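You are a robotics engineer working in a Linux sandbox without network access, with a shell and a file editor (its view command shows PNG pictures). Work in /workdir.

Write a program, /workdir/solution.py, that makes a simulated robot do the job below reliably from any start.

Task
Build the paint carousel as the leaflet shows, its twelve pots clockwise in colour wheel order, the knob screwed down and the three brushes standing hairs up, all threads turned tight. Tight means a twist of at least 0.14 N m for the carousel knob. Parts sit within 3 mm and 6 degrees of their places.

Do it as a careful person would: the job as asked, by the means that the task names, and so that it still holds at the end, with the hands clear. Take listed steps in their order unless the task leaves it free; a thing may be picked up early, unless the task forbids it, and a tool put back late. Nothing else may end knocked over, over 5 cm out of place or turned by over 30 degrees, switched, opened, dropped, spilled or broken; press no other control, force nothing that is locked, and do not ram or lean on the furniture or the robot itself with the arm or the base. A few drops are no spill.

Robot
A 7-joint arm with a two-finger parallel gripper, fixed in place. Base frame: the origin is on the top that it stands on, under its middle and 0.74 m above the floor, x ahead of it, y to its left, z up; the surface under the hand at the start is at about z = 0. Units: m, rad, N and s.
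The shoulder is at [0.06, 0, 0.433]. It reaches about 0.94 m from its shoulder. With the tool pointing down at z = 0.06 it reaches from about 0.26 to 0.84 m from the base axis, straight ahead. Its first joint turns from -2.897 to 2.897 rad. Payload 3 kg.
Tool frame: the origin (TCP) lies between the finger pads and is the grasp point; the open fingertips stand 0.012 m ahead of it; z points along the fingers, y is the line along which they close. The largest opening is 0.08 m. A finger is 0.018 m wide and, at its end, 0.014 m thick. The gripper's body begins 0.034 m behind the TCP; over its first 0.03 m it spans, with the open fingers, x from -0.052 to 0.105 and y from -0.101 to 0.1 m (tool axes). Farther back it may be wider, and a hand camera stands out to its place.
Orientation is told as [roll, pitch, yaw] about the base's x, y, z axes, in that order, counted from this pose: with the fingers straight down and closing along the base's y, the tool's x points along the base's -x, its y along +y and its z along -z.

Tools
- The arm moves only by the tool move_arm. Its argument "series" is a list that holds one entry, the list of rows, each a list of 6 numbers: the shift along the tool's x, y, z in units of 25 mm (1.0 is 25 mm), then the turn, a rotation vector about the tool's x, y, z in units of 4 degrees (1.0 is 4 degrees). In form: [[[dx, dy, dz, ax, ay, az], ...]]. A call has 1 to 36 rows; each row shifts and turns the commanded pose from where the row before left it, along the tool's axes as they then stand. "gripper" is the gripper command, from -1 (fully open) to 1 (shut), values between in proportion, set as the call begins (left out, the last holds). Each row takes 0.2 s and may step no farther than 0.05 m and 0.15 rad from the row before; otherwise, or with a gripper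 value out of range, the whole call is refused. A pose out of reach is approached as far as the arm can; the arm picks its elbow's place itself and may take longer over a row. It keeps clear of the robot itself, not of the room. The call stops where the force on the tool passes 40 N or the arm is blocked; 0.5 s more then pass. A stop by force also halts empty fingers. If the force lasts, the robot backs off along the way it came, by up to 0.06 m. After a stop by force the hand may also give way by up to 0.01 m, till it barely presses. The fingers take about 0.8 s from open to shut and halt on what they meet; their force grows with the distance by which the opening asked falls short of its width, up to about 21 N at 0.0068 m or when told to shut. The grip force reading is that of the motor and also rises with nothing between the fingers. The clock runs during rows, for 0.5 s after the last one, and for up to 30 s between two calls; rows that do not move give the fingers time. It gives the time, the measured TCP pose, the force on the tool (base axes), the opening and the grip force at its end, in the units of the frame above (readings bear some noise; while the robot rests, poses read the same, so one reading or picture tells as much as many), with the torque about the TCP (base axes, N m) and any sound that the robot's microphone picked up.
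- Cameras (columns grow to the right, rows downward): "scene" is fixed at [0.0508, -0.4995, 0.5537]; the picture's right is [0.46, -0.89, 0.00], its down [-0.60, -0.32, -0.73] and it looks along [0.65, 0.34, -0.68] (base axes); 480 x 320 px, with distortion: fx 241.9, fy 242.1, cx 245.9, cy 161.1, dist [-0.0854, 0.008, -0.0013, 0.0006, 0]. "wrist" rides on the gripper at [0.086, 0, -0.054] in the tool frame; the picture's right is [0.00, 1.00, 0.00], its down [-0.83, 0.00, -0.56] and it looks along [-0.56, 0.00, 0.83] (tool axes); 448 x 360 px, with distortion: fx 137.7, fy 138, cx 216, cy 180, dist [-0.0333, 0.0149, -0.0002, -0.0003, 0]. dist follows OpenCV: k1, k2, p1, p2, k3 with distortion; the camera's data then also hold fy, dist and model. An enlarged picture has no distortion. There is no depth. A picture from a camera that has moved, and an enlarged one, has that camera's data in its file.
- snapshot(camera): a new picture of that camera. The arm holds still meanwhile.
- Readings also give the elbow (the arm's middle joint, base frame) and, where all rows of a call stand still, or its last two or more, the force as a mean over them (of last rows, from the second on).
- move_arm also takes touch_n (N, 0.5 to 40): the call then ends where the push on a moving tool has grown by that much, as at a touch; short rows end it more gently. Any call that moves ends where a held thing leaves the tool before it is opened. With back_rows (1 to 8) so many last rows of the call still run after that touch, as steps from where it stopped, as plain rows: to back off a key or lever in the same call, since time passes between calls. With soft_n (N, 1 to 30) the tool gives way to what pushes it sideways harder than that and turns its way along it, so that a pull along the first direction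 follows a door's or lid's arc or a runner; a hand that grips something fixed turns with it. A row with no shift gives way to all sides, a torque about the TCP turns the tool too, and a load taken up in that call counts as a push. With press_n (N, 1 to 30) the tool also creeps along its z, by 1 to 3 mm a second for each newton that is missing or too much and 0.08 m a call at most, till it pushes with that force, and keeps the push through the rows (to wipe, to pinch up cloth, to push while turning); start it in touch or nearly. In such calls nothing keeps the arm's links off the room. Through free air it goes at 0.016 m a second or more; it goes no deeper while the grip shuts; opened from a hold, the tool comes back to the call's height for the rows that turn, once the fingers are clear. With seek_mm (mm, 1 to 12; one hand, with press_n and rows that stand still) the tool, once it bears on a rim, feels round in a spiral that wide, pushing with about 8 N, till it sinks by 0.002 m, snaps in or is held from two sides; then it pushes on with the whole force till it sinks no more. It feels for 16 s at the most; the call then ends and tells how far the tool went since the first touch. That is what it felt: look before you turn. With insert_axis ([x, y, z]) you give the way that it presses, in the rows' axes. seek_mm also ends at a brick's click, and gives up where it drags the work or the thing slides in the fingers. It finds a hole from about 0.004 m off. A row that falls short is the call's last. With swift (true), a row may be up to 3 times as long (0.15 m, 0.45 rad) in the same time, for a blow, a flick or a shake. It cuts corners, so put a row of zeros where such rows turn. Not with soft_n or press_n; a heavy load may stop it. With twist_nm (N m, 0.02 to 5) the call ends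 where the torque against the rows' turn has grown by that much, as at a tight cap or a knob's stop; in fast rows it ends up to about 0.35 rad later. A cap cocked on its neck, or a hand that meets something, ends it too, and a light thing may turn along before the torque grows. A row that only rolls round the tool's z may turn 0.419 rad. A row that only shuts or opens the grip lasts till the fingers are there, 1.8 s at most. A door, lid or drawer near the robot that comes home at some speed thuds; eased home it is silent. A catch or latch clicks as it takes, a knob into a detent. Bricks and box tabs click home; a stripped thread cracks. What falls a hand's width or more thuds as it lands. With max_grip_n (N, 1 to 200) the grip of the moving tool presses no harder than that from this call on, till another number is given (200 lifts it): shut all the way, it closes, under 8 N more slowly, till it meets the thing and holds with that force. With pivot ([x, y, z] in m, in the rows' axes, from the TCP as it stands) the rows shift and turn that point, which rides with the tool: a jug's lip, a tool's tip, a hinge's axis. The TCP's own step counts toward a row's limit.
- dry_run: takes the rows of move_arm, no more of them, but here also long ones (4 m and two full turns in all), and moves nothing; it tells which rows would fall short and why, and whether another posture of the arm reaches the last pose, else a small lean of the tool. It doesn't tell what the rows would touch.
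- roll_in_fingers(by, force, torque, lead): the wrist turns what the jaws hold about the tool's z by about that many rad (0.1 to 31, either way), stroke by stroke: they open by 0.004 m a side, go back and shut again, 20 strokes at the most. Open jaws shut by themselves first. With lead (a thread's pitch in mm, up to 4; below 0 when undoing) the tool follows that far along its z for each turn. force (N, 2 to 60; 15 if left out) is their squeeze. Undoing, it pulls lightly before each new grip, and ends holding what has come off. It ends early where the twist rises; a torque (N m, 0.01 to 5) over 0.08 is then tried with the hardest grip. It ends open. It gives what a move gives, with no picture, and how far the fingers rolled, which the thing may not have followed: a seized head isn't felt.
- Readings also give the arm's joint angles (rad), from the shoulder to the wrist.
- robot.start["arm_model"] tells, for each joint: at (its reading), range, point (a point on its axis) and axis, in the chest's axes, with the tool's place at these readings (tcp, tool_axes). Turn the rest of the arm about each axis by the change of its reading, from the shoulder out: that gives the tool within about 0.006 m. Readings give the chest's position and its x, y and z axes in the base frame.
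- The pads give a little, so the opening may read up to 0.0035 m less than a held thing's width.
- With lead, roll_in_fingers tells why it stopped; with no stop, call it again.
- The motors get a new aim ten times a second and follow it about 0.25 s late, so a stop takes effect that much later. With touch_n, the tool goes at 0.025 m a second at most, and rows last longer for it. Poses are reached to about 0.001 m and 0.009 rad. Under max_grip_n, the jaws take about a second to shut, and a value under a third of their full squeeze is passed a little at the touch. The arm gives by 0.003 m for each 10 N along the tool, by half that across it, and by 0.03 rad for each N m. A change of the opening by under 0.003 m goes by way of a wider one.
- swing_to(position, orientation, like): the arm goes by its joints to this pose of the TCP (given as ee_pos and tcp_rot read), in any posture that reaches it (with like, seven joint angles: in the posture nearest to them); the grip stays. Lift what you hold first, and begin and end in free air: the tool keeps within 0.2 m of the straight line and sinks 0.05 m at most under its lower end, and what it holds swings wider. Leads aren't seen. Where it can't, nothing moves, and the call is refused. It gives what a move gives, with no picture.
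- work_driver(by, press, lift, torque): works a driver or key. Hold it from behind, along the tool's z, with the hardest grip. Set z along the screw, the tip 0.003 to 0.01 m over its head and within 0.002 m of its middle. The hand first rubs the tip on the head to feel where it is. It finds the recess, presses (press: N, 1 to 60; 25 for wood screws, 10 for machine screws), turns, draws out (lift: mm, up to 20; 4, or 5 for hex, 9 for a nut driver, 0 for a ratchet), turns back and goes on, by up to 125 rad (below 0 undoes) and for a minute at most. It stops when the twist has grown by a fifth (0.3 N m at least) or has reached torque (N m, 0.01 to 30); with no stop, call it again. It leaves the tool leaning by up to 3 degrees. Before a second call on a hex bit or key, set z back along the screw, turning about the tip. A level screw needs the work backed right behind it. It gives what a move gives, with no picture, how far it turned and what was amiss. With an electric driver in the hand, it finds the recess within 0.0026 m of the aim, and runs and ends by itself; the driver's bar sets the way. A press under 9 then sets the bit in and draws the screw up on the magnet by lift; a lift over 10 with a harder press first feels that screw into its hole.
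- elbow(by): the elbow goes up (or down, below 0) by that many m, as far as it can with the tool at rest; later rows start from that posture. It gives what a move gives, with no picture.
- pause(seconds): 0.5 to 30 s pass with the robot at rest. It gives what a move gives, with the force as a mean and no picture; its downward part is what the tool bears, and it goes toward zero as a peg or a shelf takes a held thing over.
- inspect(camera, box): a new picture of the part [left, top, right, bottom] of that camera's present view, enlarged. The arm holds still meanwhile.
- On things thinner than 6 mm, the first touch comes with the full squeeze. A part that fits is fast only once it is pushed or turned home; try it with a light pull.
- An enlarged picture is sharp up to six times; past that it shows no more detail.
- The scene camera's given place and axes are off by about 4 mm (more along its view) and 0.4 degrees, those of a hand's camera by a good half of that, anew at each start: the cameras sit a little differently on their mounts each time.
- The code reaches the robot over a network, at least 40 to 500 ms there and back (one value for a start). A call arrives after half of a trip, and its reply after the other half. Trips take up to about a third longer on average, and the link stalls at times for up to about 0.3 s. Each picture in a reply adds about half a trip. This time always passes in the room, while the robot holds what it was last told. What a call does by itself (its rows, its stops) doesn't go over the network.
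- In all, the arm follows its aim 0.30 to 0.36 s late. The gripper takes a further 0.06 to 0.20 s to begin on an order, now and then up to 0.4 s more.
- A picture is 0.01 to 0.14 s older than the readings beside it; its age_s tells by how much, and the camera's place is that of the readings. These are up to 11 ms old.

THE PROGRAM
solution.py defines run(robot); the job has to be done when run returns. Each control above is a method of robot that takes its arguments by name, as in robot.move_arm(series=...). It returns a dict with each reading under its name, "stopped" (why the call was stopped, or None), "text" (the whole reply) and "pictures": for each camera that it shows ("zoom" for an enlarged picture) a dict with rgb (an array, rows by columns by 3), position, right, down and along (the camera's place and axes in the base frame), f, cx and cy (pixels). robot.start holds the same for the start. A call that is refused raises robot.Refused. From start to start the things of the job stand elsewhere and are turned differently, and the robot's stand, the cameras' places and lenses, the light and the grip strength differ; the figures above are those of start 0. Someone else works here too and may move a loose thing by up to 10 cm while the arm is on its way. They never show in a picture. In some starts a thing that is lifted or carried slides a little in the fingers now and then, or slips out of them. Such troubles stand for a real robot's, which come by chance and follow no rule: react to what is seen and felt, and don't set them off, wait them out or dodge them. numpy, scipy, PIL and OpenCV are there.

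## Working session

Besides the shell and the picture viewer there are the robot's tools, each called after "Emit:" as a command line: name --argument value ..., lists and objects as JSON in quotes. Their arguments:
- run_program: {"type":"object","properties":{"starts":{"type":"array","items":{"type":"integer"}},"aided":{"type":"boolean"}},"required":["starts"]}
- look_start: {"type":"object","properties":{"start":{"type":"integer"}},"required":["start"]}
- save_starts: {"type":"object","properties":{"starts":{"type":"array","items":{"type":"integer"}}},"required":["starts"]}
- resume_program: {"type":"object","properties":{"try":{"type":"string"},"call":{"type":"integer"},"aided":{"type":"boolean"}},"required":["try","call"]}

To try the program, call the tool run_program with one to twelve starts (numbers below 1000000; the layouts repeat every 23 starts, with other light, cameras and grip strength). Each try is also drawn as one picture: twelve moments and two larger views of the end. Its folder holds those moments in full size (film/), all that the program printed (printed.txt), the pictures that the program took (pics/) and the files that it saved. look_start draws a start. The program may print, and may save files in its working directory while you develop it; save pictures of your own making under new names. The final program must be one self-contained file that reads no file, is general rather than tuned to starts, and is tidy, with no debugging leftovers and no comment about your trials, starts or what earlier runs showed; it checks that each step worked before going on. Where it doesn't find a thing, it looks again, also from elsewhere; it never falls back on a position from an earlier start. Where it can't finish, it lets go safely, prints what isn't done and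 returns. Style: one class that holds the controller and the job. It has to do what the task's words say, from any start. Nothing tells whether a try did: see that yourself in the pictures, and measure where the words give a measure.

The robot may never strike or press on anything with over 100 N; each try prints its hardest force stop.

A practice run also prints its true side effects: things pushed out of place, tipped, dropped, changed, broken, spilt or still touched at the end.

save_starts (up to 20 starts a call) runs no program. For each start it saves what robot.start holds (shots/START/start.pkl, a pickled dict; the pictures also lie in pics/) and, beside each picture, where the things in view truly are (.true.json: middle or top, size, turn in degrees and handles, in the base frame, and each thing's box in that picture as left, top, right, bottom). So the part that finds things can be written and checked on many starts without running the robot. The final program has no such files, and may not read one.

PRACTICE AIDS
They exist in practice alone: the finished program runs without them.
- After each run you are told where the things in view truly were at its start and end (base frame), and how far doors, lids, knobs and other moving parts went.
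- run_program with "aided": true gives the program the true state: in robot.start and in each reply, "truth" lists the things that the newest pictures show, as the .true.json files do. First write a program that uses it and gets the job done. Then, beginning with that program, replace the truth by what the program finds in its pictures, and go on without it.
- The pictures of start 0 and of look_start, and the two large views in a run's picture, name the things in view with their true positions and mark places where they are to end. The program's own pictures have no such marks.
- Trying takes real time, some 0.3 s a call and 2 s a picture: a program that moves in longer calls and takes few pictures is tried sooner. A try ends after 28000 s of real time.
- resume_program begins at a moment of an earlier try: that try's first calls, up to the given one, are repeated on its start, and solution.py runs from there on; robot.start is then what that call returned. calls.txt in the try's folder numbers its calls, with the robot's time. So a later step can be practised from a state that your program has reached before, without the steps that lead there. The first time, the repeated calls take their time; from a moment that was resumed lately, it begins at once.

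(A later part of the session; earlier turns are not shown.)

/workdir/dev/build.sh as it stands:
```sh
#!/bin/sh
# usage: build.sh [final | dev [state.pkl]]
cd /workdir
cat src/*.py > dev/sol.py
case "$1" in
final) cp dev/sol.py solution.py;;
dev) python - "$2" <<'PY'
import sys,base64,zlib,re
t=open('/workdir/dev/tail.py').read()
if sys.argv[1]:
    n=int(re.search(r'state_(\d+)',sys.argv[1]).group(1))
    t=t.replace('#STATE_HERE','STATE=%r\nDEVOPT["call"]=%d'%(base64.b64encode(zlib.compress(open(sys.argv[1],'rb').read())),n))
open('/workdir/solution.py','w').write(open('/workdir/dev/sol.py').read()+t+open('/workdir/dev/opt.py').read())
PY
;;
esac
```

Emit:
resume_program --try "047_start222" --call 580

```text
start 222: the program ran to its end; ended at 1563 s after 222 calls; force stops 0; side effects: none; picture: runs/048_start222/film.png
truly, at the start (base frame, m): carousel foot middle [0.35, 0.389, 0.074], turned 13.0 degrees; pot turntable middle [0.246, 0.754, 0.024], turned -52.0 degrees; red paint pot middle [0.336, 0.123, 0.023], turned -6.0 degrees; coral paint pot middle [0.546, 0.074, 0.023], turned 176.0 degrees; orange paint pot middle [0.186, -0.08, 0.023], turned 148.0 degrees; amber paint pot middle [0.282, 0.052, 0.023], turned 172.0 degrees; yellow paint pot middle [0.62, 0.056, 0.023], turned 45.0 degrees; lime paint pot middle [0.335, -0.026, 0.023], turned 124.0 degrees; green paint pot middle [0.279, 0.153, 0.023], turned 31.0 degrees; indigo paint pot middle [0.267, -0.078, 0.023], turned 20.0 degrees; violet paint pot middle [0.253, 0.244, 0.023], turned 6.0 degrees; magenta paint pot middle [0.455, 0.234, 0.023], turned -85.0 degrees; spacer sleeve middle [0.355, 0.246, 0.01], turned 167.0 degrees; stencil brush middle [0.473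, 0.108, 0.08], turned -90.0 degrees; stencil brush middle [0.473, 0.06, 0.08], turned -90.0 degrees; stencil brush middle [0.473, 0.012, 0.08], turned -90.0 degrees
truly, at the end (base frame, m): pot turntable middle [0.351, 0.389, 0.051], turned 173.0 degrees; red paint pot middle [0.449, 0.379, 0.054], turned 17.0 degrees; coral paint pot middle [0.43, 0.33, 0.054], turned 71.0 degrees; orange paint pot middle [0.39, 0.298, 0.054], turned 168.0 degrees; amber paint pot middle [0.34, 0.291, 0.054], turned -117.0 degrees; yellow paint pot middle [0.292, 0.309, 0.054], turned 67.0 degrees; lime paint pot middle [0.258, 0.35, 0.054], turned -67.0 degrees; green paint pot middle [0.252, 0.402, 0.054], turned 65.0 degrees; teal paint pot middle [0.271, 0.45, 0.054], turned 96.0 degrees; blue paint pot middle [0.311, 0.482, 0.054], turned -124.0 degrees; indigo paint pot middle [0.362, 0.489, 0.054], turned 100.0 degrees; violet paint pot middle [0.411, 0.47, 0.054], turned -41.0 degrees; magenta paint pot middle [0.442, 0.43, 0.054], turned 73.0 degrees; brush block middle [0.35, 0.389, 0.115], turned 128.0 degrees; stencil brush middle [0.342, 0.371, 0.176], turned -132.0 degrees; stencil brush middle [0.37, 0.393, 0.176], turned -56.0 degrees
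The carousel is built; the knob took 0.22 N m.
```

```bash
cd /workdir; L=$(ls -d runs/048*)/log.txt; grep -a "step \|< locate\|< examine\|< plan_move\|< bring\|< sits\|gripper:1\|< learn_hold\|! \|fetch" $L | cut -c1-150 | head -50
```

```text
  > step knob lost
        < locate knob@[0.1792 0.393 ] z0.0044 t0.17 f-0.39 s0.46  
        < locate knob@[0.18   0.3928] z0.0000 t0.65 f1.29 s0.84  
        < locate knob@[0.1785 0.393 ] z0.0000 t1.36 f2.99 s0.45  
        < locate knob@[0.1798 0.393 ] z0.0030 t3.14 f2.73 s0.38  
      < examine True  cpu 1.7
  < step   cpu 1.9
  > step knob loose
        > fetch knob [6]
          < plan_move plan([0.18   0.3928 0.0174 2.5562 0.45  ] cost 0.24 z 0.000 tilt 0.00 n1/1)  cpu 2.2
          #594 move_arm t=1047 rows=3 {gripper:1.0000} [0.1796, 0.3923, 0.0171] F [0.11, 0.31, 0.2] T [-0.05, 0.02, 0.0] w 0.0252 37.1  
        < fetch True  cpu 2.3
  < step   cpu 2.4
  > step knob lost
        < locate knob@[0.1008 0.3854] z0.0034 t0.19 f-2.47 s0.55  
        < locate knob@[0.1002 0.3848] z0.0000 t0.68 f0.20 s0.81  
        < locate knob@[0.1007 0.3838] z0.0000 t1.57 f1.75 s0.43  
        < locate knob@[0.1006 0.3851] z0.0000 t3.14 f0.51 s0.45  
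      < examine True  cpu 1.8
  < step   cpu 1.9
  > step knob loose
          < plan_move plan([0.1035 0.3855 0.0178 0.1967 0.72  ] cost 0.56 z 0.000 tilt 0.68 n1/1)  
            < locate knob@[0.1003 0.3849] z0.0000 t0.68 f0.19 s0.97  
            < locate knob@[0.1003 0.3849] z0.0000 t0.68 f0.19 s0.96  
          #628 move_arm t=1110 rows=3 {gripper:1.0000} [0.1036, 0.3859, 0.0175] F [-0.11, 0.03, 0.01] T [-0.02, -0.02, -0.02] w 0.0227 37.0  
          < learn_hold  hold([ 0.0006 -0.      0.0175] 0.042) 
          < bring plan([0.1006 0.3841 0.0175 0.226  0.0424] cost 0.02 z 0.000 tilt 0.00 n1/1)  
  > step knob lost
        < locate knob@[0.1008 0.3845] z0.0000 t0.00 f3.08 s0.88  
        < locate knob@[0.1007 0.3846] z0.0000 t0.88 f0.68 s0.59  
        < locate knob@[0.1007 0.3851] z0.0000 t1.57 f-1.67 s0.44  
        < locate knob@[0.1008 0.3844] z0.0000 t3.14 f-0.05 s0.68  
      < examine True  cpu 2.0
  < step   cpu 2.1
  > step knob loose
        < plan_move plan([0.1008 0.3845 0.0155 3.965  0.    ] cost 0.00 z 0.000 tilt 0.00 n1/1)  
          < locate knob@[0.1003 0.3843] z0.0000 t0.00 f1.57 s0.96  
          < locate knob@[0.1003 0.3843] z0.0000 t0.00 f1.07 s0.96  
        #659 move_arm t=1161 rows=3 {gripper:1.0000} [0.1005, 0.3848, 0.0157] F [0.1, -0.23, 0.06] T [0.05, -0.03, 0.0] w 0.0231 37.5  
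        < learn_hold  hold([-0.0009  0.      0.0157] 0.005) 
      < bring plan([0.3521 0.3903 0.1547 3.4294 0.005 ] cost 1.16 z 0.139 tilt 0.00 n1/1)  
        #686 move_arm t=1367 rows=3 {gripper:1.0000} [0.3506, 0.3908, 0.1535] F [-3.09, 0.29, 0.54] T [-0.06, 0.09, -0.08] w 0.0223 37.1  
          < locate knob@[0.3504 0.3903] z0.1360 t0.00 f1.46 s0.85  
        < sits True  
  > step brush 1 loose
        < plan_move plan([ 0.4727  0.0131  0.126   2.1838 -0.72  ] cost 0.15 z 0.005 tilt 0.00 n1/1)  
          < locate brush 1@[0.4724 0.0146] z0.0050 t0.00 f-3.05 s0.83  TRUE [] 
          < locate brush 1@[0.4724 0.0146] z0.0050 t0.00 f2.86 s0.78  TRUE [] 
        #705 move_arm t=1397 rows=3 {gripper:1.0000} [0.472, 0.0144, 0.1255] F [-0.07, 0.03, 0.32] T [-0.01, -0.03, 0.01] w 0.0101 36.8  
      < bring plan([ 0.3392  0.4052  0.2205  4.0763 -0.7493] cost 0.00 z 0.100 tilt 0.00 n3/1)  
```

```bash
cd /workdir; sh dev/build.sh dev; cp dev/sol.py dev/final_candidate_0645.py
```

```text
(no output)
```

Emit:
run_program --starts '[223,224,225,226,227,228,229,230,231,233,234,243]'

```text
start 223: the program ran to its end; ended at 1285 s after 693 calls; force stops 0; side effects: none; picture: runs/049_start223/film.png
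truly, at the start (base frame, m): carousel foot middle [0.328, 0.474, 0.074], turned 7.0 degrees; bronze washer middle [0.196, 0.499, 0.014], turned -97.0 degrees; pot turntable middle [0.259, 0.781, 0.024], turned 14.0 degrees; red paint pot middle [0.551, 0.131, 0.023], turned 151.0 degrees; coral paint pot middle [0.479, -0.037, 0.023], turned -179.0 degrees; orange paint pot middle [0.294, 0.283, 0.023], turned 159.0 degrees; amber paint pot middle [0.422, -0.058, 0.023], turned 61.0 degrees; yellow paint pot middle [0.489, 0.049, 0.023], turned -47.0 degrees; lime paint pot middle [0.201, 0.392, 0.023], turned 114.0 degrees; green paint pot middle [0.475, 0.19, 0.023], turned -179.0 degrees; teal paint pot middle [0.222, 0.018, 0.023], turned -124.0 degrees; blue paint pot middle [0.312, 0.202, 0.023], turned -44.0 degrees; indigo paint pot middle [0.267, 0.09, 0.023], turned -112.0 degrees; violet paint pot middle [0.185, 0.291, 0.023], turned -36.0 degrees; magenta paint pot middle [0.209, 0.222, 0.023], turned -19.0 degrees; spacer sleeve middle [0.072, 0.41, 0.01], turned 82.0 degrees
truly, at the end (base frame, m): pot turntable middle [0.334, 0.526, 0.051], turned -98.0 degrees; red paint pot middle [0.428, 0.562, 0.054], turned 172.0 degrees; coral paint pot middle [0.433, 0.511, 0.054], turned -102.0 degrees; orange paint pot middle [0.412, 0.463, 0.054], turned -168.0 degrees; amber paint pot middle [0.37, 0.434, 0.054], turned 131.0 degrees; yellow paint pot middle [0.319, 0.428, 0.054], turned -16.0 degrees; lime paint pot middle [0.271, 0.448, 0.054], turned 98.0 degrees; green paint pot middle [0.242, 0.489, 0.054], turned 129.0 degrees; teal paint pot middle [0.236, 0.541, 0.054], turned 7.0 degrees; blue paint pot middle [0.256, 0.588, 0.054], turned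 17.0 degrees; indigo paint pot middle [0.297, 0.619, 0.054], turned -42.0 degrees; violet paint pot middle [0.349, 0.625, 0.054], turned -14.0 degrees; magenta paint pot middle [0.397, 0.604, 0.054], turned -103.0 degrees; brush block middle [0.333, 0.525, 0.115], turned -63.0 degrees; stencil brush middle [0.343, 0.542, 0.176], turned -36.0 degrees; stencil brush middle [0.341, 0.508, 0.176], turned -72.0 degrees
The carousel is built; the knob took 0.22 N m.

start 224: the program ran to its end; ended at 1476 s after 743 calls; force stops 0; side effects: none; picture: runs/049_start224/film.png
truly, at the start (base frame, m): carousel foot middle [0.281, 0.405, 0.074], turned 174.0 degrees; bronze washer middle [0.295, 0.546, 0.014], turned -103.0 degrees; pot turntable middle [0.275, 0.794, 0.024], turned 101.0 degrees; red paint pot middle [0.333, -0.08, 0.023], turned 54.0 degrees; coral paint pot middle [0.32, 0.096, 0.023], turned 91.0 degrees; orange paint pot middle [0.052, 0.478, 0.023], turned -122.0 degrees; amber paint pot middle [0.545, 0.194, 0.023], turned -56.0 degrees; yellow paint pot middle [0.45, -0.006, 0.023], turned 138.0 degrees; lime paint pot middle [0.281, 0.026, 0.023], turned -96.0 degrees; green paint pot middle [0.411, 0.556, 0.023], turned -9.0 degrees; teal paint pot middle [0.453, 0.335, 0.023], turned -81.0 degrees; blue paint pot middle [0.122, 0.402, 0.023], turned 166.0 degrees; indigo paint pot middle [0.361, 0.169, 0.023], turned -64.0 degrees; violet paint pot middle [0.341, -0.003, 0.023], turned 89.0 degrees; magenta paint pot middle [0.25, 0.107, 0.023], turned 37.0 degrees; spacer sleeve middle [0.36, 0.236, 0.01], turned -115.0 degrees
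truly, at the end (base frame, m): pot turntable middle [0.28, 0.405, 0.051], turned -56.0 degrees; red paint pot middle [0.37, 0.363, 0.054], turned 120.0 degrees; coral paint pot middle [0.336, 0.323, 0.054], turned 175.0 degrees; orange paint pot middle [0.288, 0.306, 0.054], turned 166.0 degrees; amber paint pot middle [0.237, 0.316, 0.054], turned 153.0 degrees; yellow paint pot middle [0.197, 0.35, 0.054], turned -163.0 degrees; lime paint pot middle [0.18, 0.399, 0.054], turned -68.0 degrees; green paint pot middle [0.19, 0.449, 0.054], turned -12.0 degrees; teal paint pot middle [0.224, 0.489, 0.054], turned -38.0 degrees; blue paint pot middle [0.272, 0.505, 0.054], turned -152.0 degrees; indigo paint pot middle [0.324, 0.496, 0.054], turned -72.0 degrees; violet paint pot middle [0.364, 0.462, 0.054], turned 48.0 degrees; magenta paint pot middle [0.38, 0.413, 0.054], turned 145.0 degrees; brush block middle [0.28, 0.405, 0.115], turned -174.0 degrees; stencil brush middle [0.288, 0.422, 0.176], turned -25.0 degrees; stencil brush middle [0.291, 0.389, 0.176], turned -56.0 degrees
Setback: the brush block was not seen from enough sides
The carousel is built; the knob took 0.21 N m.

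start 225: the program ran to its end; ended at 1637 s after 712 calls; force stops 0; side effects: none; picture: runs/049_start225/film.png
truly, at the start (base frame, m): carousel foot middle [0.451, 0.058, 0.074], turned 94.0 degrees; bronze washer middle [0.499, 0.26, 0.014], turned -152.0 degrees; pot turntable middle [0.693, 0.398, 0.024], turned 120.0 degrees; red paint pot middle [0.239, -0.165, 0.023], turned -58.0 degrees; coral paint pot middle [0.295, -0.313, 0.023], turned -106.0 degrees; orange paint pot middle [0.24, -0.261, 0.023], turned 44.0 degrees; amber paint pot middle [0.313, -0.384, 0.023], turned -40.0 degrees; yellow paint pot middle [0.142, -0.232, 0.023], turned 102.0 degrees; lime paint pot middle [0.52, -0.317, 0.023], turned -177.0 degrees; green paint pot middle [0.466, -0.384, 0.023], turned 145.0 degrees; teal paint pot middle [0.368, -0.115, 0.023], turned -59.0 degrees; blue paint pot middle [0.459, -0.131, 0.023], turned -130.0 degrees; indigo paint pot middle [0.139, -0.33, 0.023], turned 30.0 degrees; violet paint pot middle [0.207, -0.052, 0.023], turned 152.0 degrees; magenta paint pot middle [0.306, -0.197, 0.023], turned 146.0 degrees; spacer sleeve middle [0.66, 0.137, 0.01], turned 79.0 degrees
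truly, at the end (base frame, m): pot turntable middle [0.451, 0.058, 0.051], turned -4.0 degrees; red paint pot middle [0.495, -0.032, 0.054], turned -63.0 degrees; coral paint pot middle [0.444, -0.041, 0.054], turned -38.0 degrees; orange paint pot middle [0.396, -0.025, 0.054], turned 87.0 degrees; amber paint pot middle [0.362, 0.014, 0.054], turned 1.0 degrees; yellow paint pot middle [0.352, 0.065, 0.054], turned 173.0 degrees; lime paint pot middle [0.368, 0.115, 0.054], turned -165.0 degrees; green paint pot middle [0.408, 0.148, 0.054], turned -142.0 degrees; teal paint pot middle [0.459, 0.159, 0.054], turned -41.0 degrees; blue paint pot middle [0.507, 0.141, 0.054], turned -1.0 degrees; indigo paint pot middle [0.54, 0.102, 0.054], turned 119.0 degrees; violet paint pot middle [0.552, 0.051, 0.054], turned 89.0 degrees; magenta paint pot middle [0.534, 0.003, 0.054], turned -136.0 degrees; spacer sleeve middle [0.452, 0.058, 0.085], turned 35.0 degrees; brush block middle [0.451, 0.058, 0.115], turned -53.0 degrees; stencil brush middle [0.459, 0.076, 0.176], turned 139.0 degrees
Setback: the blue slipped out of the fingers
The carousel is built; the knob took 0.21 N m.

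start 226: the program ran to its end; ended at 1772 s after 842 calls; force stops 0; side effects: none; picture: runs/049_start226/film.png
truly, at the start (base frame, m): carousel foot middle [0.299, 0.347, 0.074], turned 96.0 degrees; bronze washer middle [0.12, 0.246, 0.014], turned -9.0 degrees; pot turntable middle [-0.111, 0.349, 0.024], turned -95.0 degrees; red paint pot middle [0.661, 0.541, 0.023], turned -24.0 degrees; coral paint pot middle [0.714, 0.201, 0.023], turned 89.0 degrees; orange paint pot middle [0.287, 0.215, 0.023], turned 133.0 degrees; amber paint pot middle [0.427, 0.333, 0.023], turned -41.0 degrees; yellow paint pot middle [0.772, 0.158, 0.023], turned 9.0 degrees; lime paint pot middle [0.451, 0.204, 0.023], turned -106.0 degrees; green paint pot middle [0.174, 0.381, 0.023], turned 87.0 degrees; teal paint pot middle [0.595, 0.185, 0.023], turned 10.0 degrees; blue paint pot middle [0.539, 0.263, 0.023], turned -158.0 degrees; indigo paint pot middle [0.418, 0.442, 0.023], turned -111.0 degrees; violet paint pot middle [0.755, 0.496, 0.023], turned -9.0 degrees; magenta paint pot middle [0.746, 0.298, 0.023], turned -75.0 degrees; spacer sleeve middle [0.394, 0.103, 0.01], turned -79.0 degrees
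truly, at the end (base frame, m): pot turntable middle [0.298, 0.347, 0.051], turned -145.0 degrees; red paint pot middle [0.339, 0.437, 0.054], turned -12.0 degrees; coral paint pot middle [0.379, 0.404, 0.054], turned 99.0 degrees; orange paint pot middle [0.397, 0.356, 0.054], turned 116.0 degrees; amber paint pot middle [0.387, 0.305, 0.054], turned -31.0 degrees; yellow paint pot middle [0.356, 0.267, 0.054], turned 29.0 degrees; lime paint pot middle [0.307, 0.247, 0.054], turned -143.0 degrees; green paint pot middle [0.255, 0.257, 0.054], turned 27.0 degrees; teal paint pot middle [0.216, 0.29, 0.054], turned 18.0 degrees; blue paint pot middle [0.198, 0.338, 0.054], turned 7.0 degrees; indigo paint pot middle [0.207, 0.389, 0.054], turned -98.0 degrees; violet paint pot middle [0.241, 0.428, 0.054], turned 159.0 degrees; magenta paint pot middle [0.288, 0.446, 0.054], turned -21.0 degrees; brush block middle [0.298, 0.348, 0.115], turned 82.0 degrees; stencil brush middle [0.301, 0.367, 0.176], turned 77.0 degrees; stencil brush middle [0.313, 0.336, 0.176], turned 7.0 degrees
The carousel is built; the knob took 0.25 N m.

start 227: the program ran to its end; ended at 409 s after 245 calls; force stops 0; side effects: none; picture: runs/049_start227/film.png
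truly, at the start (base frame, m): carousel foot middle [0.278, 0.377, 0.074], turned 8.0 degrees; bronze washer middle [0.173, 0.166, 0.014], turned -5.0 degrees; pot turntable middle [-0.095, 0.326, 0.024], turned -91.0 degrees; red paint pot middle [0.678, 0.418, 0.023], turned 176.0 degrees; coral paint pot middle [0.401, 0.335, 0.023], turned 146.0 degrees; orange paint pot middle [0.476, 0.184, 0.023], turned -172.0 degrees; amber paint pot middle [0.516, 0.349, 0.023], turned 92.0 degrees; yellow paint pot middle [0.673, 0.332, 0.023], turned 46.0 degrees; lime paint pot middle [0.385, 0.18, 0.023], turned 79.0 degrees; green paint pot middle [0.734, 0.372, 0.023], turned 82.0 degrees; teal paint pot middle [0.808, 0.276, 0.023], turned 175.0 degrees; blue paint pot middle [0.317, 0.208, 0.023], turned 178.0 degrees; indigo paint pot middle [0.644, 0.139, 0.023], turned 71.0 degrees; violet paint pot middle [0.421, 0.249, 0.023], turned -108.0 degrees; magenta paint pot middle [0.598, 0.538, 0.023], turned -133.0 degrees; spacer sleeve middle [0.342, 0.26, 0.01], turned 165.0 degrees
truly, at the end (base frame, m): carousel foot middle [0.278, 0.377, 0.074], turned 8.0 degrees; bronze washer middle [0.278, 0.377, 0.025], turned 28.0 degrees; pot turntable middle [-0.144, 0.393, 0.024], turned -91.0 degrees; red paint pot middle [0.678, 0.418, 0.023], turned 176.0 degrees; coral paint pot middle [0.585, 0.239, 0.023], turned 126.0 degrees; orange paint pot middle [0.476, 0.184, 0.023], turned -172.0 degrees; amber paint pot middle [0.516, 0.349, 0.023], turned 92.0 degrees; yellow paint pot middle [0.673, 0.332, 0.023], turned 46.0 degrees; lime paint pot middle [0.385, 0.18, 0.023], turned 79.0 degrees; green paint pot middle [0.734, 0.372, 0.023], turned 82.0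 degrees; teal paint pot middle [0.808, 0.276, 0.023], turned 175.0 degrees; blue paint pot middle [0.317, 0.208, 0.023], turned 178.0 degrees; indigo paint pot middle [0.644, 0.139, 0.023], turned 71.0 degrees; violet paint pot middle [0.421, 0.249, 0.023], turned -108.0 degrees; magenta paint pot middle [0.598, 0.538, 0.023], turned -133.0 degrees; spacer sleeve middle [0.406, 0.04, 0.01], turned 58.0 degrees
Setback: the turntable is not where it was
Setback: the camera cannot get a view from above
Setback: the camera cannot get a view from above
Setback: the camera cannot get a view from above
Setback: the camera cannot get a view from above
Setback: the camera cannot get a view from above
Setback: the camera cannot get a view from above
Setback: the camera cannot get a view from above
Setback: the camera cannot get a view from above
Setback: the camera cannot get a view from above
Setback: the camera cannot get a view from above
Setback: the camera cannot get a view from above
Not done: turntable, red, coral, orange, amber, yellow, lime, green, teal, blue, indigo, violet, magenta, sleeve, block, knob, brush 1, brush 2, brush 3.

start 228: the program ran to its end; ended at 1377 s after 757 calls; force stops 0; side effects: none; picture: runs/049_start228/film.png
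truly, at the start (base frame, m): carousel foot middle [0.6, 0.09, 0.074], turned -67.0 degrees; bronze washer middle [0.474, 0.289, 0.014], turned -153.0 degrees; pot turntable middle [0.666, 0.396, 0.024], turned 38.0 degrees; red paint pot middle [0.197, -0.155, 0.023], turned -56.0 degrees; coral paint pot middle [0.41, -0.113, 0.023], turned -71.0 degrees; orange paint pot middle [0.114, -0.222, 0.023], turned -66.0 degrees; amber paint pot middle [0.507, -0.025, 0.023], turned -120.0 degrees; yellow paint pot middle [0.335, 0.024, 0.023], turned 127.0 degrees; lime paint pot middle [0.277, -0.193, 0.023], turned -137.0 degrees; green paint pot middle [0.422, -0.353, 0.023], turned -118.0 degrees; teal paint pot middle [0.441, 0.026, 0.023], turned 11.0 degrees; blue paint pot middle [0.466, 0.175, 0.023], turned 12.0 degrees; indigo paint pot middle [0.299, -0.116, 0.023], turned -26.0 degrees; violet paint pot middle [0.424, 0.232, 0.023], turned 165.0 degrees; magenta paint pot middle [0.132, -0.309, 0.023], turned -70.0 degrees; spacer sleeve middle [0.288, 0.084, 0.01], turned -21.0 degrees
truly, at the end (base frame, m): pot turntable middle [0.6, 0.091, 0.051], turned -24.0 degrees; red paint pot middle [0.692, 0.05, 0.054], turned 42.0 degrees; coral paint pot middle [0.658, 0.011, 0.054], turned 51.0 degrees; orange paint pot middle [0.611, -0.008, 0.054], turned 29.0 degrees; amber paint pot middle [0.56, 0.0, 0.054], turned -97.0 degrees; yellow paint pot middle [0.518, 0.033, 0.054], turned -57.0 degrees; lime paint pot middle [0.5, 0.08, 0.054], turned -40.0 degrees; green paint pot middle [0.508, 0.133, 0.054], turned -95.0 degrees; teal paint pot middle [0.541, 0.173, 0.054], turned 88.0 degrees; blue paint pot middle [0.589, 0.19, 0.054], turned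 84.0 degrees; indigo paint pot middle [0.641, 0.183, 0.054], turned -18.0 degrees; violet paint pot middle [0.682, 0.15, 0.054], turned 164.0 degrees; magenta paint pot middle [0.7, 0.102, 0.054], turned 86.0 degrees; brush block middle [0.6, 0.091, 0.115], turned 141.0 degrees; stencil brush middle [0.618, 0.098, 0.176], turned -14.0 degrees; stencil brush middle [0.597, 0.072, 0.176], turned -106.0 degrees
The carousel is built; the knob took 0.21 N m.

start 229: the program ran to its end; ended at 1570 s after 793 calls; force stops 0; side effects: none; picture: runs/049_start229/film.png
truly, at the start (base frame, m): carousel foot middle [0.393, 0.293, 0.074], turned 4.0 degrees; bronze washer middle [0.324, 0.493, 0.014], turned -125.0 degrees; pot turntable middle [0.314, 0.676, 0.024], turned -93.0 degrees; red paint pot middle [0.187, 0.132, 0.023], turned -147.0 degrees; orange paint pot middle [0.163, 0.3, 0.023], turned 54.0 degrees; amber paint pot middle [0.262, -0.027, 0.023], turned -13.0 degrees; yellow paint pot middle [0.5, -0.102, 0.023], turned -44.0 degrees; lime paint pot middle [0.233, 0.343, 0.023], turned 150.0 degrees; green paint pot middle [0.507, -0.011, 0.023], turned 39.0 degrees; teal paint pot middle [0.435, -0.078, 0.023], turned -158.0 degrees; blue paint pot middle [0.343, 0.145, 0.023], turned -106.0 degrees; indigo paint pot middle [0.265, 0.083, 0.023], turned 100.0 degrees; violet paint pot middle [0.267, 0.229, 0.023], turned 2.0 degrees; magenta paint pot middle [0.431, -0.162, 0.023], turned -151.0 degrees; spacer sleeve middle [0.23, 0.284, 0.01], turned -71.0 degrees; brush block middle [0.056, 0.354, 0.02], turned 71.0 degrees
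truly, at the end (base frame, m): pot turntable middle [0.393, 0.293, 0.051], turned 20.0 degrees; red paint pot middle [0.486, 0.327, 0.054], turned 22.0 degrees; coral paint pot middle [0.492, 0.276, 0.054], turned -45.0 degrees; orange paint pot middle [0.47, 0.228, 0.054], turned 42.0 degrees; amber paint pot middle [0.427, 0.198, 0.054], turned 164.0 degrees; yellow paint pot middle [0.376, 0.194, 0.054], turned 47.0 degrees; lime paint pot middle [0.33, 0.216, 0.054], turned 155.0 degrees; green paint pot middle [0.299, 0.259, 0.054], turned 161.0 degrees; teal paint pot middle [0.294, 0.31, 0.054], turned -90.0 degrees; blue paint pot middle [0.317, 0.357, 0.054], turned -60.0 degrees; indigo paint pot middle [0.358, 0.386, 0.054], turned 167.0 degrees; violet paint pot middle [0.411, 0.392, 0.054], turned 18.0 degrees; magenta paint pot middle [0.457, 0.37, 0.054], turned -155.0 degrees; brush block middle [0.393, 0.293, 0.115], turned 21.0 degrees; stencil brush middle [0.389, 0.272, 0.176], turned -161.0 degrees; stencil brush middle [0.41, 0.3, 0.176], turned -36.0 degrees
Setback: the red slipped out of the fingers
The carousel is built; the knob took 0.32 N m.

start 230: the program ran to its end; ended at 1402 s after 694 calls; force stops 0; side effects: none; picture: runs/049_start230/film.png
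truly, at the start (base frame, m): carousel foot middle [0.583, 0.042, 0.074], turned 143.0 degrees; bronze washer middle [0.498, 0.292, 0.014], turned -122.0 degrees; pot turntable middle [0.681, 0.43, 0.024], turned 63.0 degrees; red paint pot middle [0.452, -0.007, 0.023], turned -112.0 degrees; coral paint pot middle [0.126, -0.32, 0.023], turned 92.0 degrees; orange paint pot middle [0.337, 0.084, 0.023], turned -108.0 degrees; amber paint pot middle [0.257, -0.402, 0.023], turned 137.0 degrees; yellow paint pot middle [0.301, -0.244, 0.023], turned 110.0 degrees; lime paint pot middle [0.301, 0.022, 0.023], turned -151.0 degrees; green paint pot middle [0.48, -0.108, 0.023], turned 104.0 degrees; teal paint pot middle [0.351, -0.118, 0.023], turned -89.0 degrees; blue paint pot middle [0.341, -0.038, 0.023], turned 6.0 degrees; indigo paint pot middle [0.369, -0.199, 0.023], turned -98.0 degrees; violet paint pot middle [0.252, -0.102, 0.023], turned 42.0 degrees; magenta paint pot middle [0.452, -0.386, 0.023], turned -83.0 degrees; spacer sleeve middle [0.445, 0.145, 0.01], turned 120.0 degrees
truly, at the end (base frame, m): carousel foot middle [0.583, 0.042, 0.074], turned 143.0 degrees; pot turntable middle [0.583, 0.041, 0.051], turned -174.0 degrees; red paint pot middle [0.673, 0.0, 0.054], turned -80.0 degrees; coral paint pot middle [0.64, -0.04, 0.054], turned -113.0 degrees; orange paint pot middle [0.592, -0.058, 0.054], turned -101.0 degrees; amber paint pot middle [0.541, -0.049, 0.054], turned -135.0 degrees; yellow paint pot middle [0.501, -0.017, 0.054], turned 170.0 degrees; lime paint pot middle [0.484, 0.031, 0.054], turned 21.0 degrees; green paint pot middle [0.492, 0.083, 0.054], turned 151.0 degrees; teal paint pot middle [0.525, 0.123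, 0.054], turned -27.0 degrees; blue paint pot middle [0.573, 0.141, 0.054], turned 37.0 degrees; indigo paint pot middle [0.625, 0.132, 0.054], turned -31.0 degrees; violet paint pot middle [0.665, 0.099, 0.054], turned 90.0 degrees; magenta paint pot middle [0.683, 0.051, 0.054], turned 127.0 degrees; spacer sleeve middle [0.583, 0.043, 0.085], turned 60.0 degrees; brush block middle [0.583, 0.042, 0.115], turned -171.0 degrees
The carousel is built; the knob took 0.23 N m.

start 231: the program ran to its end; ended at 1435 s after 809 calls; force stops 0; side effects: none; picture: runs/049_start231/film.png
truly, at the start (base frame, m): carousel foot middle [0.34, 0.492, 0.074], turned -4.0 degrees; bronze washer middle [0.21, 0.558, 0.014], turned -92.0 degrees; pot turntable middle [0.257, 0.755, 0.024], turned 103.0 degrees; red paint pot middle [0.516, -0.036, 0.023], turned 104.0 degrees; coral paint pot middle [0.582, 0.071, 0.023], turned 12.0 degrees; orange paint pot middle [0.314, 0.347, 0.023], turned -114.0 degrees; amber paint pot middle [0.353, 0.237, 0.023], turned 22.0 degrees; yellow paint pot middle [0.204, 0.152, 0.023], turned 98.0 degrees; lime paint pot middle [0.372, 0.157, 0.023], turned 153.0 degrees; green paint pot middle [0.259, 0.27, 0.023], turned 176.0 degrees; teal paint pot middle [0.335, -0.017, 0.023], turned -42.0 degrees; blue paint pot middle [0.383, -0.096, 0.023], turned 179.0 degrees; indigo paint pot middle [0.428, 0.237, 0.023], turned -67.0 degrees; violet paint pot middle [0.398, -0.004, 0.023], turned -158.0 degrees; magenta paint pot middle [0.251, -0.023, 0.023], turned -18.0 degrees; spacer sleeve middle [0.175, 0.483, 0.01], turned 82.0 degrees
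truly, at the end (base frame, m): pot turntable middle [0.34, 0.492, 0.051], turned -26.0 degrees; red paint pot middle [0.431, 0.448, 0.054], turned 157.0 degrees; coral paint pot middle [0.395, 0.41, 0.054], turned -58.0 degrees; orange paint pot middle [0.348, 0.393, 0.054], turned -151.0 degrees; amber paint pot middle [0.297, 0.403, 0.054], turned -2.0 degrees; yellow paint pot middle [0.258, 0.437, 0.054], turned -128.0 degrees; lime paint pot middle [0.241, 0.486, 0.054], turned 99.0 degrees; green paint pot middle [0.251, 0.536, 0.054], turned 176.0 degrees; teal paint pot middle [0.285, 0.575, 0.054], turned 8.0 degrees; blue paint pot middle [0.334, 0.593, 0.054], turned -125.0 degrees; indigo paint pot middle [0.385, 0.582, 0.054], turned -49.0 degrees; violet paint pot middle [0.424, 0.549, 0.054], turned -141.0 degrees; magenta paint pot middle [0.44, 0.5, 0.054], turned 107.0 degrees; brush block middle [0.34, 0.492, 0.115], turned 46.0 degrees; stencil brush middle [0.354, 0.505, 0.176], turned 23.0 degrees; stencil brush middle [0.345, 0.474, 0.176], turned -80.0 degrees
Setback: the lime slipped out of the fingers
The carousel is built; the knob took 0.24 N m.

start 233: the program ran to its end; ended at 1442 s after 740 calls; force stops 0; side effects: none; picture: runs/049_start233/film.png
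truly, at the start (base frame, m): carousel foot middle [0.381, 0.389, 0.074], turned -161.0 degrees; bronze washer middle [0.147, 0.455, 0.014], turned -70.0 degrees; pot turntable middle [0.276, 0.714, 0.024], turned -118.0 degrees; red paint pot middle [0.604, 0.117, 0.023], turned -26.0 degrees; coral paint pot middle [0.344, -0.139, 0.023], turned 176.0 degrees; orange paint pot middle [0.414, 0.256, 0.023], turned 31.0 degrees; amber paint pot middle [0.215, 0.277, 0.023], turned 19.0 degrees; yellow paint pot middle [0.203, 0.341, 0.023], turned -58.0 degrees; lime paint pot middle [0.24, 0.43, 0.023], turned -153.0 degrees; green paint pot middle [0.178, 0.125, 0.023], turned -108.0 degrees; teal paint pot middle [0.589, -0.075, 0.023], turned -36.0 degrees; blue paint pot middle [0.431, 0.184, 0.023], turned -96.0 degrees; indigo paint pot middle [0.381, 0.064, 0.023], turned -96.0 degrees; violet paint pot middle [0.282, -0.044, 0.023], turned 85.0 degrees; magenta paint pot middle [0.276, 0.243, 0.023], turned 103.0 degrees; spacer sleeve middle [0.373, 0.123, 0.01], turned 120.0 degrees
truly, at the end (base frame, m): pot turntable middle [0.382, 0.389, 0.051], turned -122.0 degrees; red paint pot middle [0.483, 0.386, 0.054], turned 14.0 degrees; coral paint pot middle [0.468, 0.336, 0.054], turned -100.0 degrees; orange paint pot middle [0.43, 0.3, 0.054], turned 64.0 degrees; amber paint pot middle [0.38, 0.288, 0.054], turned -38.0 degrees; yellow paint pot middle [0.33, 0.304, 0.054], turned -111.0 degrees; lime paint pot middle [0.295, 0.342, 0.054], turned 149.0 degrees; green paint pot middle [0.283, 0.392, 0.054], turned -1.0 degrees; teal paint pot middle [0.298, 0.441, 0.054], turned 32.0 degrees; blue paint pot middle [0.335, 0.476, 0.054], turned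 5.0 degrees; indigo paint pot middle [0.385, 0.488, 0.054], turned -38.0 degrees; violet paint pot middle [0.435, 0.475, 0.054], turned 147.0 degrees; magenta paint pot middle [0.471, 0.436, 0.054], turned -17.0 degrees; brush block middle [0.381, 0.389, 0.115], turned -37.0 degrees; stencil brush middle [0.383, 0.407, 0.176], turned 28.0 degrees; stencil brush middle [0.364, 0.382, 0.176], turned 135.0 degrees
The carousel is built; the knob took 0.23 N m.

start 234: the program ran to its end; ended at 1603 s after 863 calls; force stops 1, the hardest at 40 N; side effects: none; picture: runs/049_start234/film.png
truly, at the start (base frame, m): carousel foot middle [0.476, -0.34, 0.074], turned 93.0 degrees; bronze washer middle [0.511, -0.174, 0.014], turned 178.0 degrees; pot turntable middle [0.772, -0.188, 0.024], turned 32.0 degrees; red paint pot middle [0.301, -0.454, 0.023], turned -18.0 degrees; coral paint pot middle [0.025, -0.266, 0.023], turned 47.0 degrees; orange paint pot middle [0.121, -0.332, 0.023], turned 114.0 degrees; amber paint pot middle [0.333, -0.316, 0.023], turned 8.0 degrees; yellow paint pot middle [0.101, -0.576, 0.023], turned 67.0 degrees; lime paint pot middle [0.287, -0.138, 0.023], turned -114.0 degrees; green paint pot middle [0.002, -0.629, 0.023], turned 92.0 degrees; teal paint pot middle [0.017, -0.35, 0.023], turned 7.0 degrees; blue paint pot middle [0.264, -0.314, 0.023], turned -129.0 degrees; indigo paint pot middle [0.085, -0.203, 0.023], turned -21.0 degrees; violet paint pot middle [0.328, -0.388, 0.023], turned 163.0 degrees; magenta paint pot middle [0.001, -0.541, 0.023], turned 10.0 degrees; spacer sleeve middle [0.388, -0.161, 0.01], turned 164.0 degrees
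truly, at the end (base frame, m): pot turntable middle [0.548, -0.369, 0.051], turned -10.0 degrees; red paint pot middle [0.581, -0.464, 0.054], turned 31.0 degrees; coral paint pot middle [0.529, -0.468, 0.054], turned 145.0 degrees; orange paint pot middle [0.483, -0.445, 0.054], turned -150.0 degrees; amber paint pot middle [0.454, -0.402, 0.054], turned 27.0 degrees; yellow paint pot middle [0.45, -0.35, 0.054], turned 137.0 degrees; lime paint pot middle [0.471, -0.305, 0.054], turned 25.0 degrees; green paint pot middle [0.515, -0.274, 0.054], turned -141.0 degrees; teal paint pot middle [0.567, -0.27, 0.054], turned 66.0 degrees; blue paint pot middle [0.614, -0.293, 0.054], turned -94.0 degrees; indigo paint pot middle [0.643, -0.335, 0.054], turned 62.0 degrees; violet paint pot middle [0.647, -0.388, 0.054], turned -141.0 degrees; magenta paint pot middle [0.625, -0.434, 0.054], turned 89.0 degrees; brush block middle [0.548, -0.368, 0.115], turned 171.0 degrees; stencil brush middle [0.561, -0.354, 0.176], turned 137.0 degrees; stencil brush middle [0.53, -0.365, 0.176], turned 105.0 degrees
Setback: the washer is held up on its way down
Setback: the teal slipped out of the fingers
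Setback: the brush 1 is held up on its way down
The carousel is built; the knob took 0.22 N m.

start 243: the program ran to its end; ended at 1577 s after 861 calls; force stops 0; side effects: none; picture: runs/049_start243/film.png
truly, at the start (base frame, m): carousel foot middle [0.268, 0.306, 0.074], turned 1.0 degrees; bronze washer middle [0.17, 0.158, 0.014], turned -19.0 degrees; pot turntable middle [-0.02, 0.348, 0.024], turned 0.0 degrees; red paint pot middle [0.486, 0.327, 0.023], turned 114.0 degrees; coral paint pot middle [0.679, 0.211, 0.023], turned -122.0 degrees; orange paint pot middle [0.764, 0.211, 0.023], turned -18.0 degrees; amber paint pot middle [0.532, 0.259, 0.023], turned 45.0 degrees; yellow paint pot middle [0.444, 0.268, 0.023], turned 174.0 degrees; lime paint pot middle [0.264, 0.437, 0.023], turned 42.0 degrees; green paint pot middle [0.409, 0.333, 0.023], turned -171.0 degrees; teal paint pot middle [0.68, 0.548, 0.023], turned -142.0 degrees; blue paint pot middle [0.388, 0.445, 0.023], turned 169.0 degrees; indigo paint pot middle [0.726, 0.337, 0.023], turned 3.0 degrees; violet paint pot middle [0.539, 0.566, 0.023], turned 159.0 degrees; magenta paint pot middle [0.459, 0.408, 0.023], turned 11.0 degrees; spacer sleeve middle [0.154, 0.351, 0.01], turned 104.0 degrees
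truly, at the end (base frame, m): pot turntable middle [0.269, 0.306, 0.051], turned -46.0 degrees; red paint pot middle [0.297, 0.402, 0.054], turned 110.0 degrees; coral paint pot middle [0.341, 0.376, 0.054], turned -125.0 degrees; orange paint pot middle [0.367, 0.33, 0.054], turned -10.0 degrees; amber paint pot middle [0.366, 0.278, 0.054], turned -174.0 degrees; yellow paint pot middle [0.339, 0.233, 0.054], turned 135.0 degrees; lime paint pot middle [0.293, 0.209, 0.054], turned -6.0 degrees; green paint pot middle [0.241, 0.211, 0.054], turned -32.0 degrees; teal paint pot middle [0.198, 0.237, 0.054], turned 34.0 degrees; blue paint pot middle [0.173, 0.282, 0.054], turned -139.0 degrees; indigo paint pot middle [0.173, 0.333, 0.054], turned 46.0 degrees; violet paint pot middle [0.2, 0.377, 0.054], turned -97.0 degrees; magenta paint pot middle [0.245, 0.403, 0.054], turned -159.0 degrees; brush block middle [0.268, 0.305, 0.115], turned -131.0 degrees; stencil brush middle [0.287, 0.301, 0.176], turned 0.0 degrees; stencil brush middle [0.262, 0.324, 0.176], turned 79.0 degrees
Setback: the red slipped out of the fingers
The carousel is built; the knob took 0.24 N m.
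```

```bash
cd /workdir; L=runs/049_start227/log.txt; n=$(grep -a -n "is not where it was" $L | head -1 | cut -d: -f1); sed -n "$((n-42)),$((n+45))p" $L | cut -c1-180 | grep -av "fit fit_part"
```

```text
              > find_parts [view] [13] [[-0.0204  0.0788],[0.5796 0.6788]] 0.6000
              < find_parts {coral:[0.5776 0.2448],orange:[0.4736 0.1888],amber:[0.5116 0.3488],lime:[0.3856 0.1848],blue:[0.3176 0.2128],violet:[0.4196 0.2508],sleeve:[0.1276 0.218
            < follow_moves False  
            #124 inspect [179, 115, 254, 175]
            fit sight_post [0.2785 0.378 ] support 0.98
          < measure_post  [0.2785 0.378 ] 
          > plan_move amber [14] fn
          < plan_move plan([0.5149 0.349  0.038  0.7184 0.    ] cost 0.00 z 0.000 tilt 0.00 n1/1)  
          > plan_move lime [14] fn
          < plan_move plan([ 0.3847  0.1796  0.038  -0.3008  0.    ] cost 0.04 z 0.000 tilt 0.00 n1/1)  
          > plan_move blue [14] fn
          < plan_move plan([ 0.3176  0.209   0.038  -0.9075  0.25  ] cost 0.26 z 0.000 tilt 0.00 n1/1)  
          > plan_move violet [14] fn
          < plan_move plan([0.4207 0.2483 0.038  2.4068 0.    ] cost 0.38 z 0.000 tilt 0.00 n1/1)  
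          > plan_move block [14] fn
          < plan_move plan([0.1101 0.3156 0.03   4.0875 0.12  ] cost 2.76 z 0.000 tilt 0.00 n1/1)  
        < make_room   cpu 4.3
      < place_for [[0.2785 0.378 ],0.0270,0.1470]  cpu 4.3
      > take turntable fn
        > plan_move turntable [7] fn
        < plan_move plan([-0.0936  0.3258  0.036   1.8145  0.85  ] cost 0.02 z 0.000 tilt 0.00 n3/1)  cpu 2.3
        #125 move_arm t=202 rows=3 {gripper:-0.3000} [0.3105, 0.4314, 0.2199] F [0.16, 0.34, -0.11] T [-0.01, 0.02, -0.02] w 0.0522 0.1  
        > travel [-0.0936  0.3258  0.095   1.8145  0.85  ]
          #126 move_arm t=208 rows=22 {} [-0.0919, 0.3253, 0.0956] F [-1.1, 0.2, 0.0] T [-0.02, 0.02, 0.02] w 0.0522 0.1  
          > swing [-0.0936  0.3258  0.095   1.8145  0.85  ] [1.9583 0.6447 0.0016 2.1755 0.1176 1.1685 0.0507]
            #127 swing_to t=210 rows=  [-0.0939, 0.326, 0.0951] F [-0.5, 0.2, -0.5] T [0.03, 0.04, 0.01] w 0.0522 0.0  
            #128 pause t=211 rows= {seconds:0.5000} [-0.0937, 0.3259, 0.095] F [-0.13, -0.13, -0.05] T [0.0, 0.0, -0.01] w 0.0522 0.0  
          < swing True  
        > follow_moves
          #129 inspect [0, 0, 448, 360]
          > find_parts [view] [turntable,block] [[-0.3897  0.0121],[0.2103 0.6121]] 0.6000
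          < find_parts {block:[0.1083 0.3181]}  
        < follow_moves False  
        > measure_part turntable
          #130 inspect [71, 128, 360, 360]
          > locate [view] [turntable]
          > look_down [-0.0936  0.3258] 0.2180 0.2000 0.0600
            > travel [-0.1099  0.3755  0.148   1.5115  0.2   ] [[[[-0.0937  0.3259  0.095   1.8125  0.854 ]],arr(7, 5),[[-0.1099  0.3755  0.148   1.5115  0.2   ]]],[1.9837 0.2995 0
              #131 move_arm t=214 rows=8 {} [-0.1101, 0.3748, 0.1483] F [0.7, -0.2, 0.3] T [0.06, 0.02, -0.03] w 0.0522 0.0  
          #132 inspect [63, 0, 340, 222]
          > locate [view] [turntable]
        ! measure_part RuntimeError('the turntable is not where it was')
      ! take RuntimeError('the turntable is not where it was')
    ! mount RuntimeError('the turntable is not where it was')
  ! step RuntimeError('the turntable is not where it was')
  > recover
    #133 move_arm t=216 rows=2 {} [-0.1097, 0.3745, 0.15] F [-0.8, -0.6, 0.3] T [0.0, 0.02, -0.03] w 0.0522 0.1  
    > measure_post
      > look_down [0.2785 0.378 ] 0.3000
        > travel [0.3317 0.4104 0.2198 0.5467 0.35  ] [[[[-0.1097  0.3745  0.15    1.512   0.194 ]],arr(21, 5),[[0.3317 0.4104 0.2198 0.5467 0.35  ]]],[0.945  0.3331 0.0013 2.1774 
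          #134 move_arm t=221 rows=22 {} [0.3321, 0.4112, 0.2201] F [-0.7, -0.1, -0.1] T [-0.02, 0.01, 0.0] w 0.0522 0.0  
          > swing [0.3317 0.4104 0.2198 0.5467 0.35  ] [0.945  0.3331 0.0013 2.1774 0.1628 0.9616 0.284 ]
            #135 swing_to t=223 rows=  [0.3319, 0.4105, 0.2202] F [-0.2, 0.4, -0.6] T [0.02, 0.01, 0.01] w 0.0522 0.0  
            #136 pause t=224 rows= {seconds:0.5000} [0.332, 0.4106, 0.2199] F [0.02, -0.29, 0.09] T [-0.01, 0.01, 0.0] w 0.0522 0.1  
          < swing True  
      > follow_moves
        #137 inspect [0, 0, 448, 360]
        > find_parts [view] [12] [[-0.0204  0.0795],[0.5796 0.6795]] 0.6000
        < find_parts {coral:[0.5776 0.2435],orange:[0.4716 0.1895],lime:[0.3856 0.1835],blue:[0.3176 0.2115],violet:[0.4196 0.2515],sleeve:[0.4676 0.4335],block:[0.1096 0.3155],kno
      < follow_moves False  
      #138 inspect [179, 115, 253, 175]
      fit sight_post [0.2785 0.3782] support 1.00
    < measure_post  [0.2785 0.3782] 
  > step turntable lost
    > find turntable
      > look_down [-0.0936  0.3258] 0.3300 0.3500 0.0000 None
        > travel [-0.0899  0.3879  0.2498  1.5115  0.35  ] [[[[0.332  0.4106 0.2199 0.5473 0.353 ]],arr(20, 5),[[-0.0899  0.3879  0.2498  1.5115  0.35  ]]],[1.8949 0.0897 0.0003 2.
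          #139 move_arm t=230 rows=21 {} [-0.0898, 0.3881, 0.248] F [0.3, 0.0, 0.5] T [0.0, 0.03, 0.0] w 0.0522 0.1  
          > swing [-0.0899  0.3879  0.2498  1.5115  0.35  ] [1.8949 0.0897 0.0003 2.4401 0.1591 0.9442 0.2687]
            #140 swing_to t=232 rows=  [-0.0901, 0.3881, 0.2495] F [0.4, -0.6, -0.3] T [-0.01, 0.0, 0.02] w 0.0522 0.0  
            #141 pause t=233 rows= {seconds:0.5000} [-0.0902, 0.3881, 0.2494] F [-0.06, -0.03, -0.16] T [0.01, 0.01, -0.01] w 0.0522 0.1  
          < swing True  
      #142 inspect [0, 0, 448, 360]
      #143 inspect [122, 70, 310, 221]
      > blobs [view,view] turntable 0.0200 [[-0.356 -0.12 ],[0.908 0.716]]
      < blobs [rec]  
      > examine turntable [-0.1413  0.3891]
        > look_down [-0.1413  0.3891] 0.2950 0.3500 0
          > travel [-0.14    0.4513  0.2148  1.5484  0.35  ] [[[[-0.0902  0.3881  0.2494  1.507   0.354 ]],arr(4, 5),[[-0.14    0.4513  0.2148  1.5484  0.35  ]]],[1.9473 0.3466 0.0
            #144 move_arm t=235 rows=5 {} [-0.1408, 0.4517, 0.2155] F [-0.4, -0.5, -0.7] T [0.04, 0.01, -0.02] w 0.0522 0.0  
        #145 inspect [114, 63, 317, 226]
        > blobs [view] turntable 0.0240 [[-0.2923  0.2381],[0.0097 0.5401]] 0.0010
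        < blobs [rec]  
        > look_down [-0.1432  0.3927] 0.2950 0 0.1100
        ! look_down RuntimeError('the camera cannot get a view from above')
      ! examine RuntimeError('the camera cannot get a view from above')
      > look_down [-0.0936  0.3258] 0.3300 0.0000 0.1200 2.5000
```

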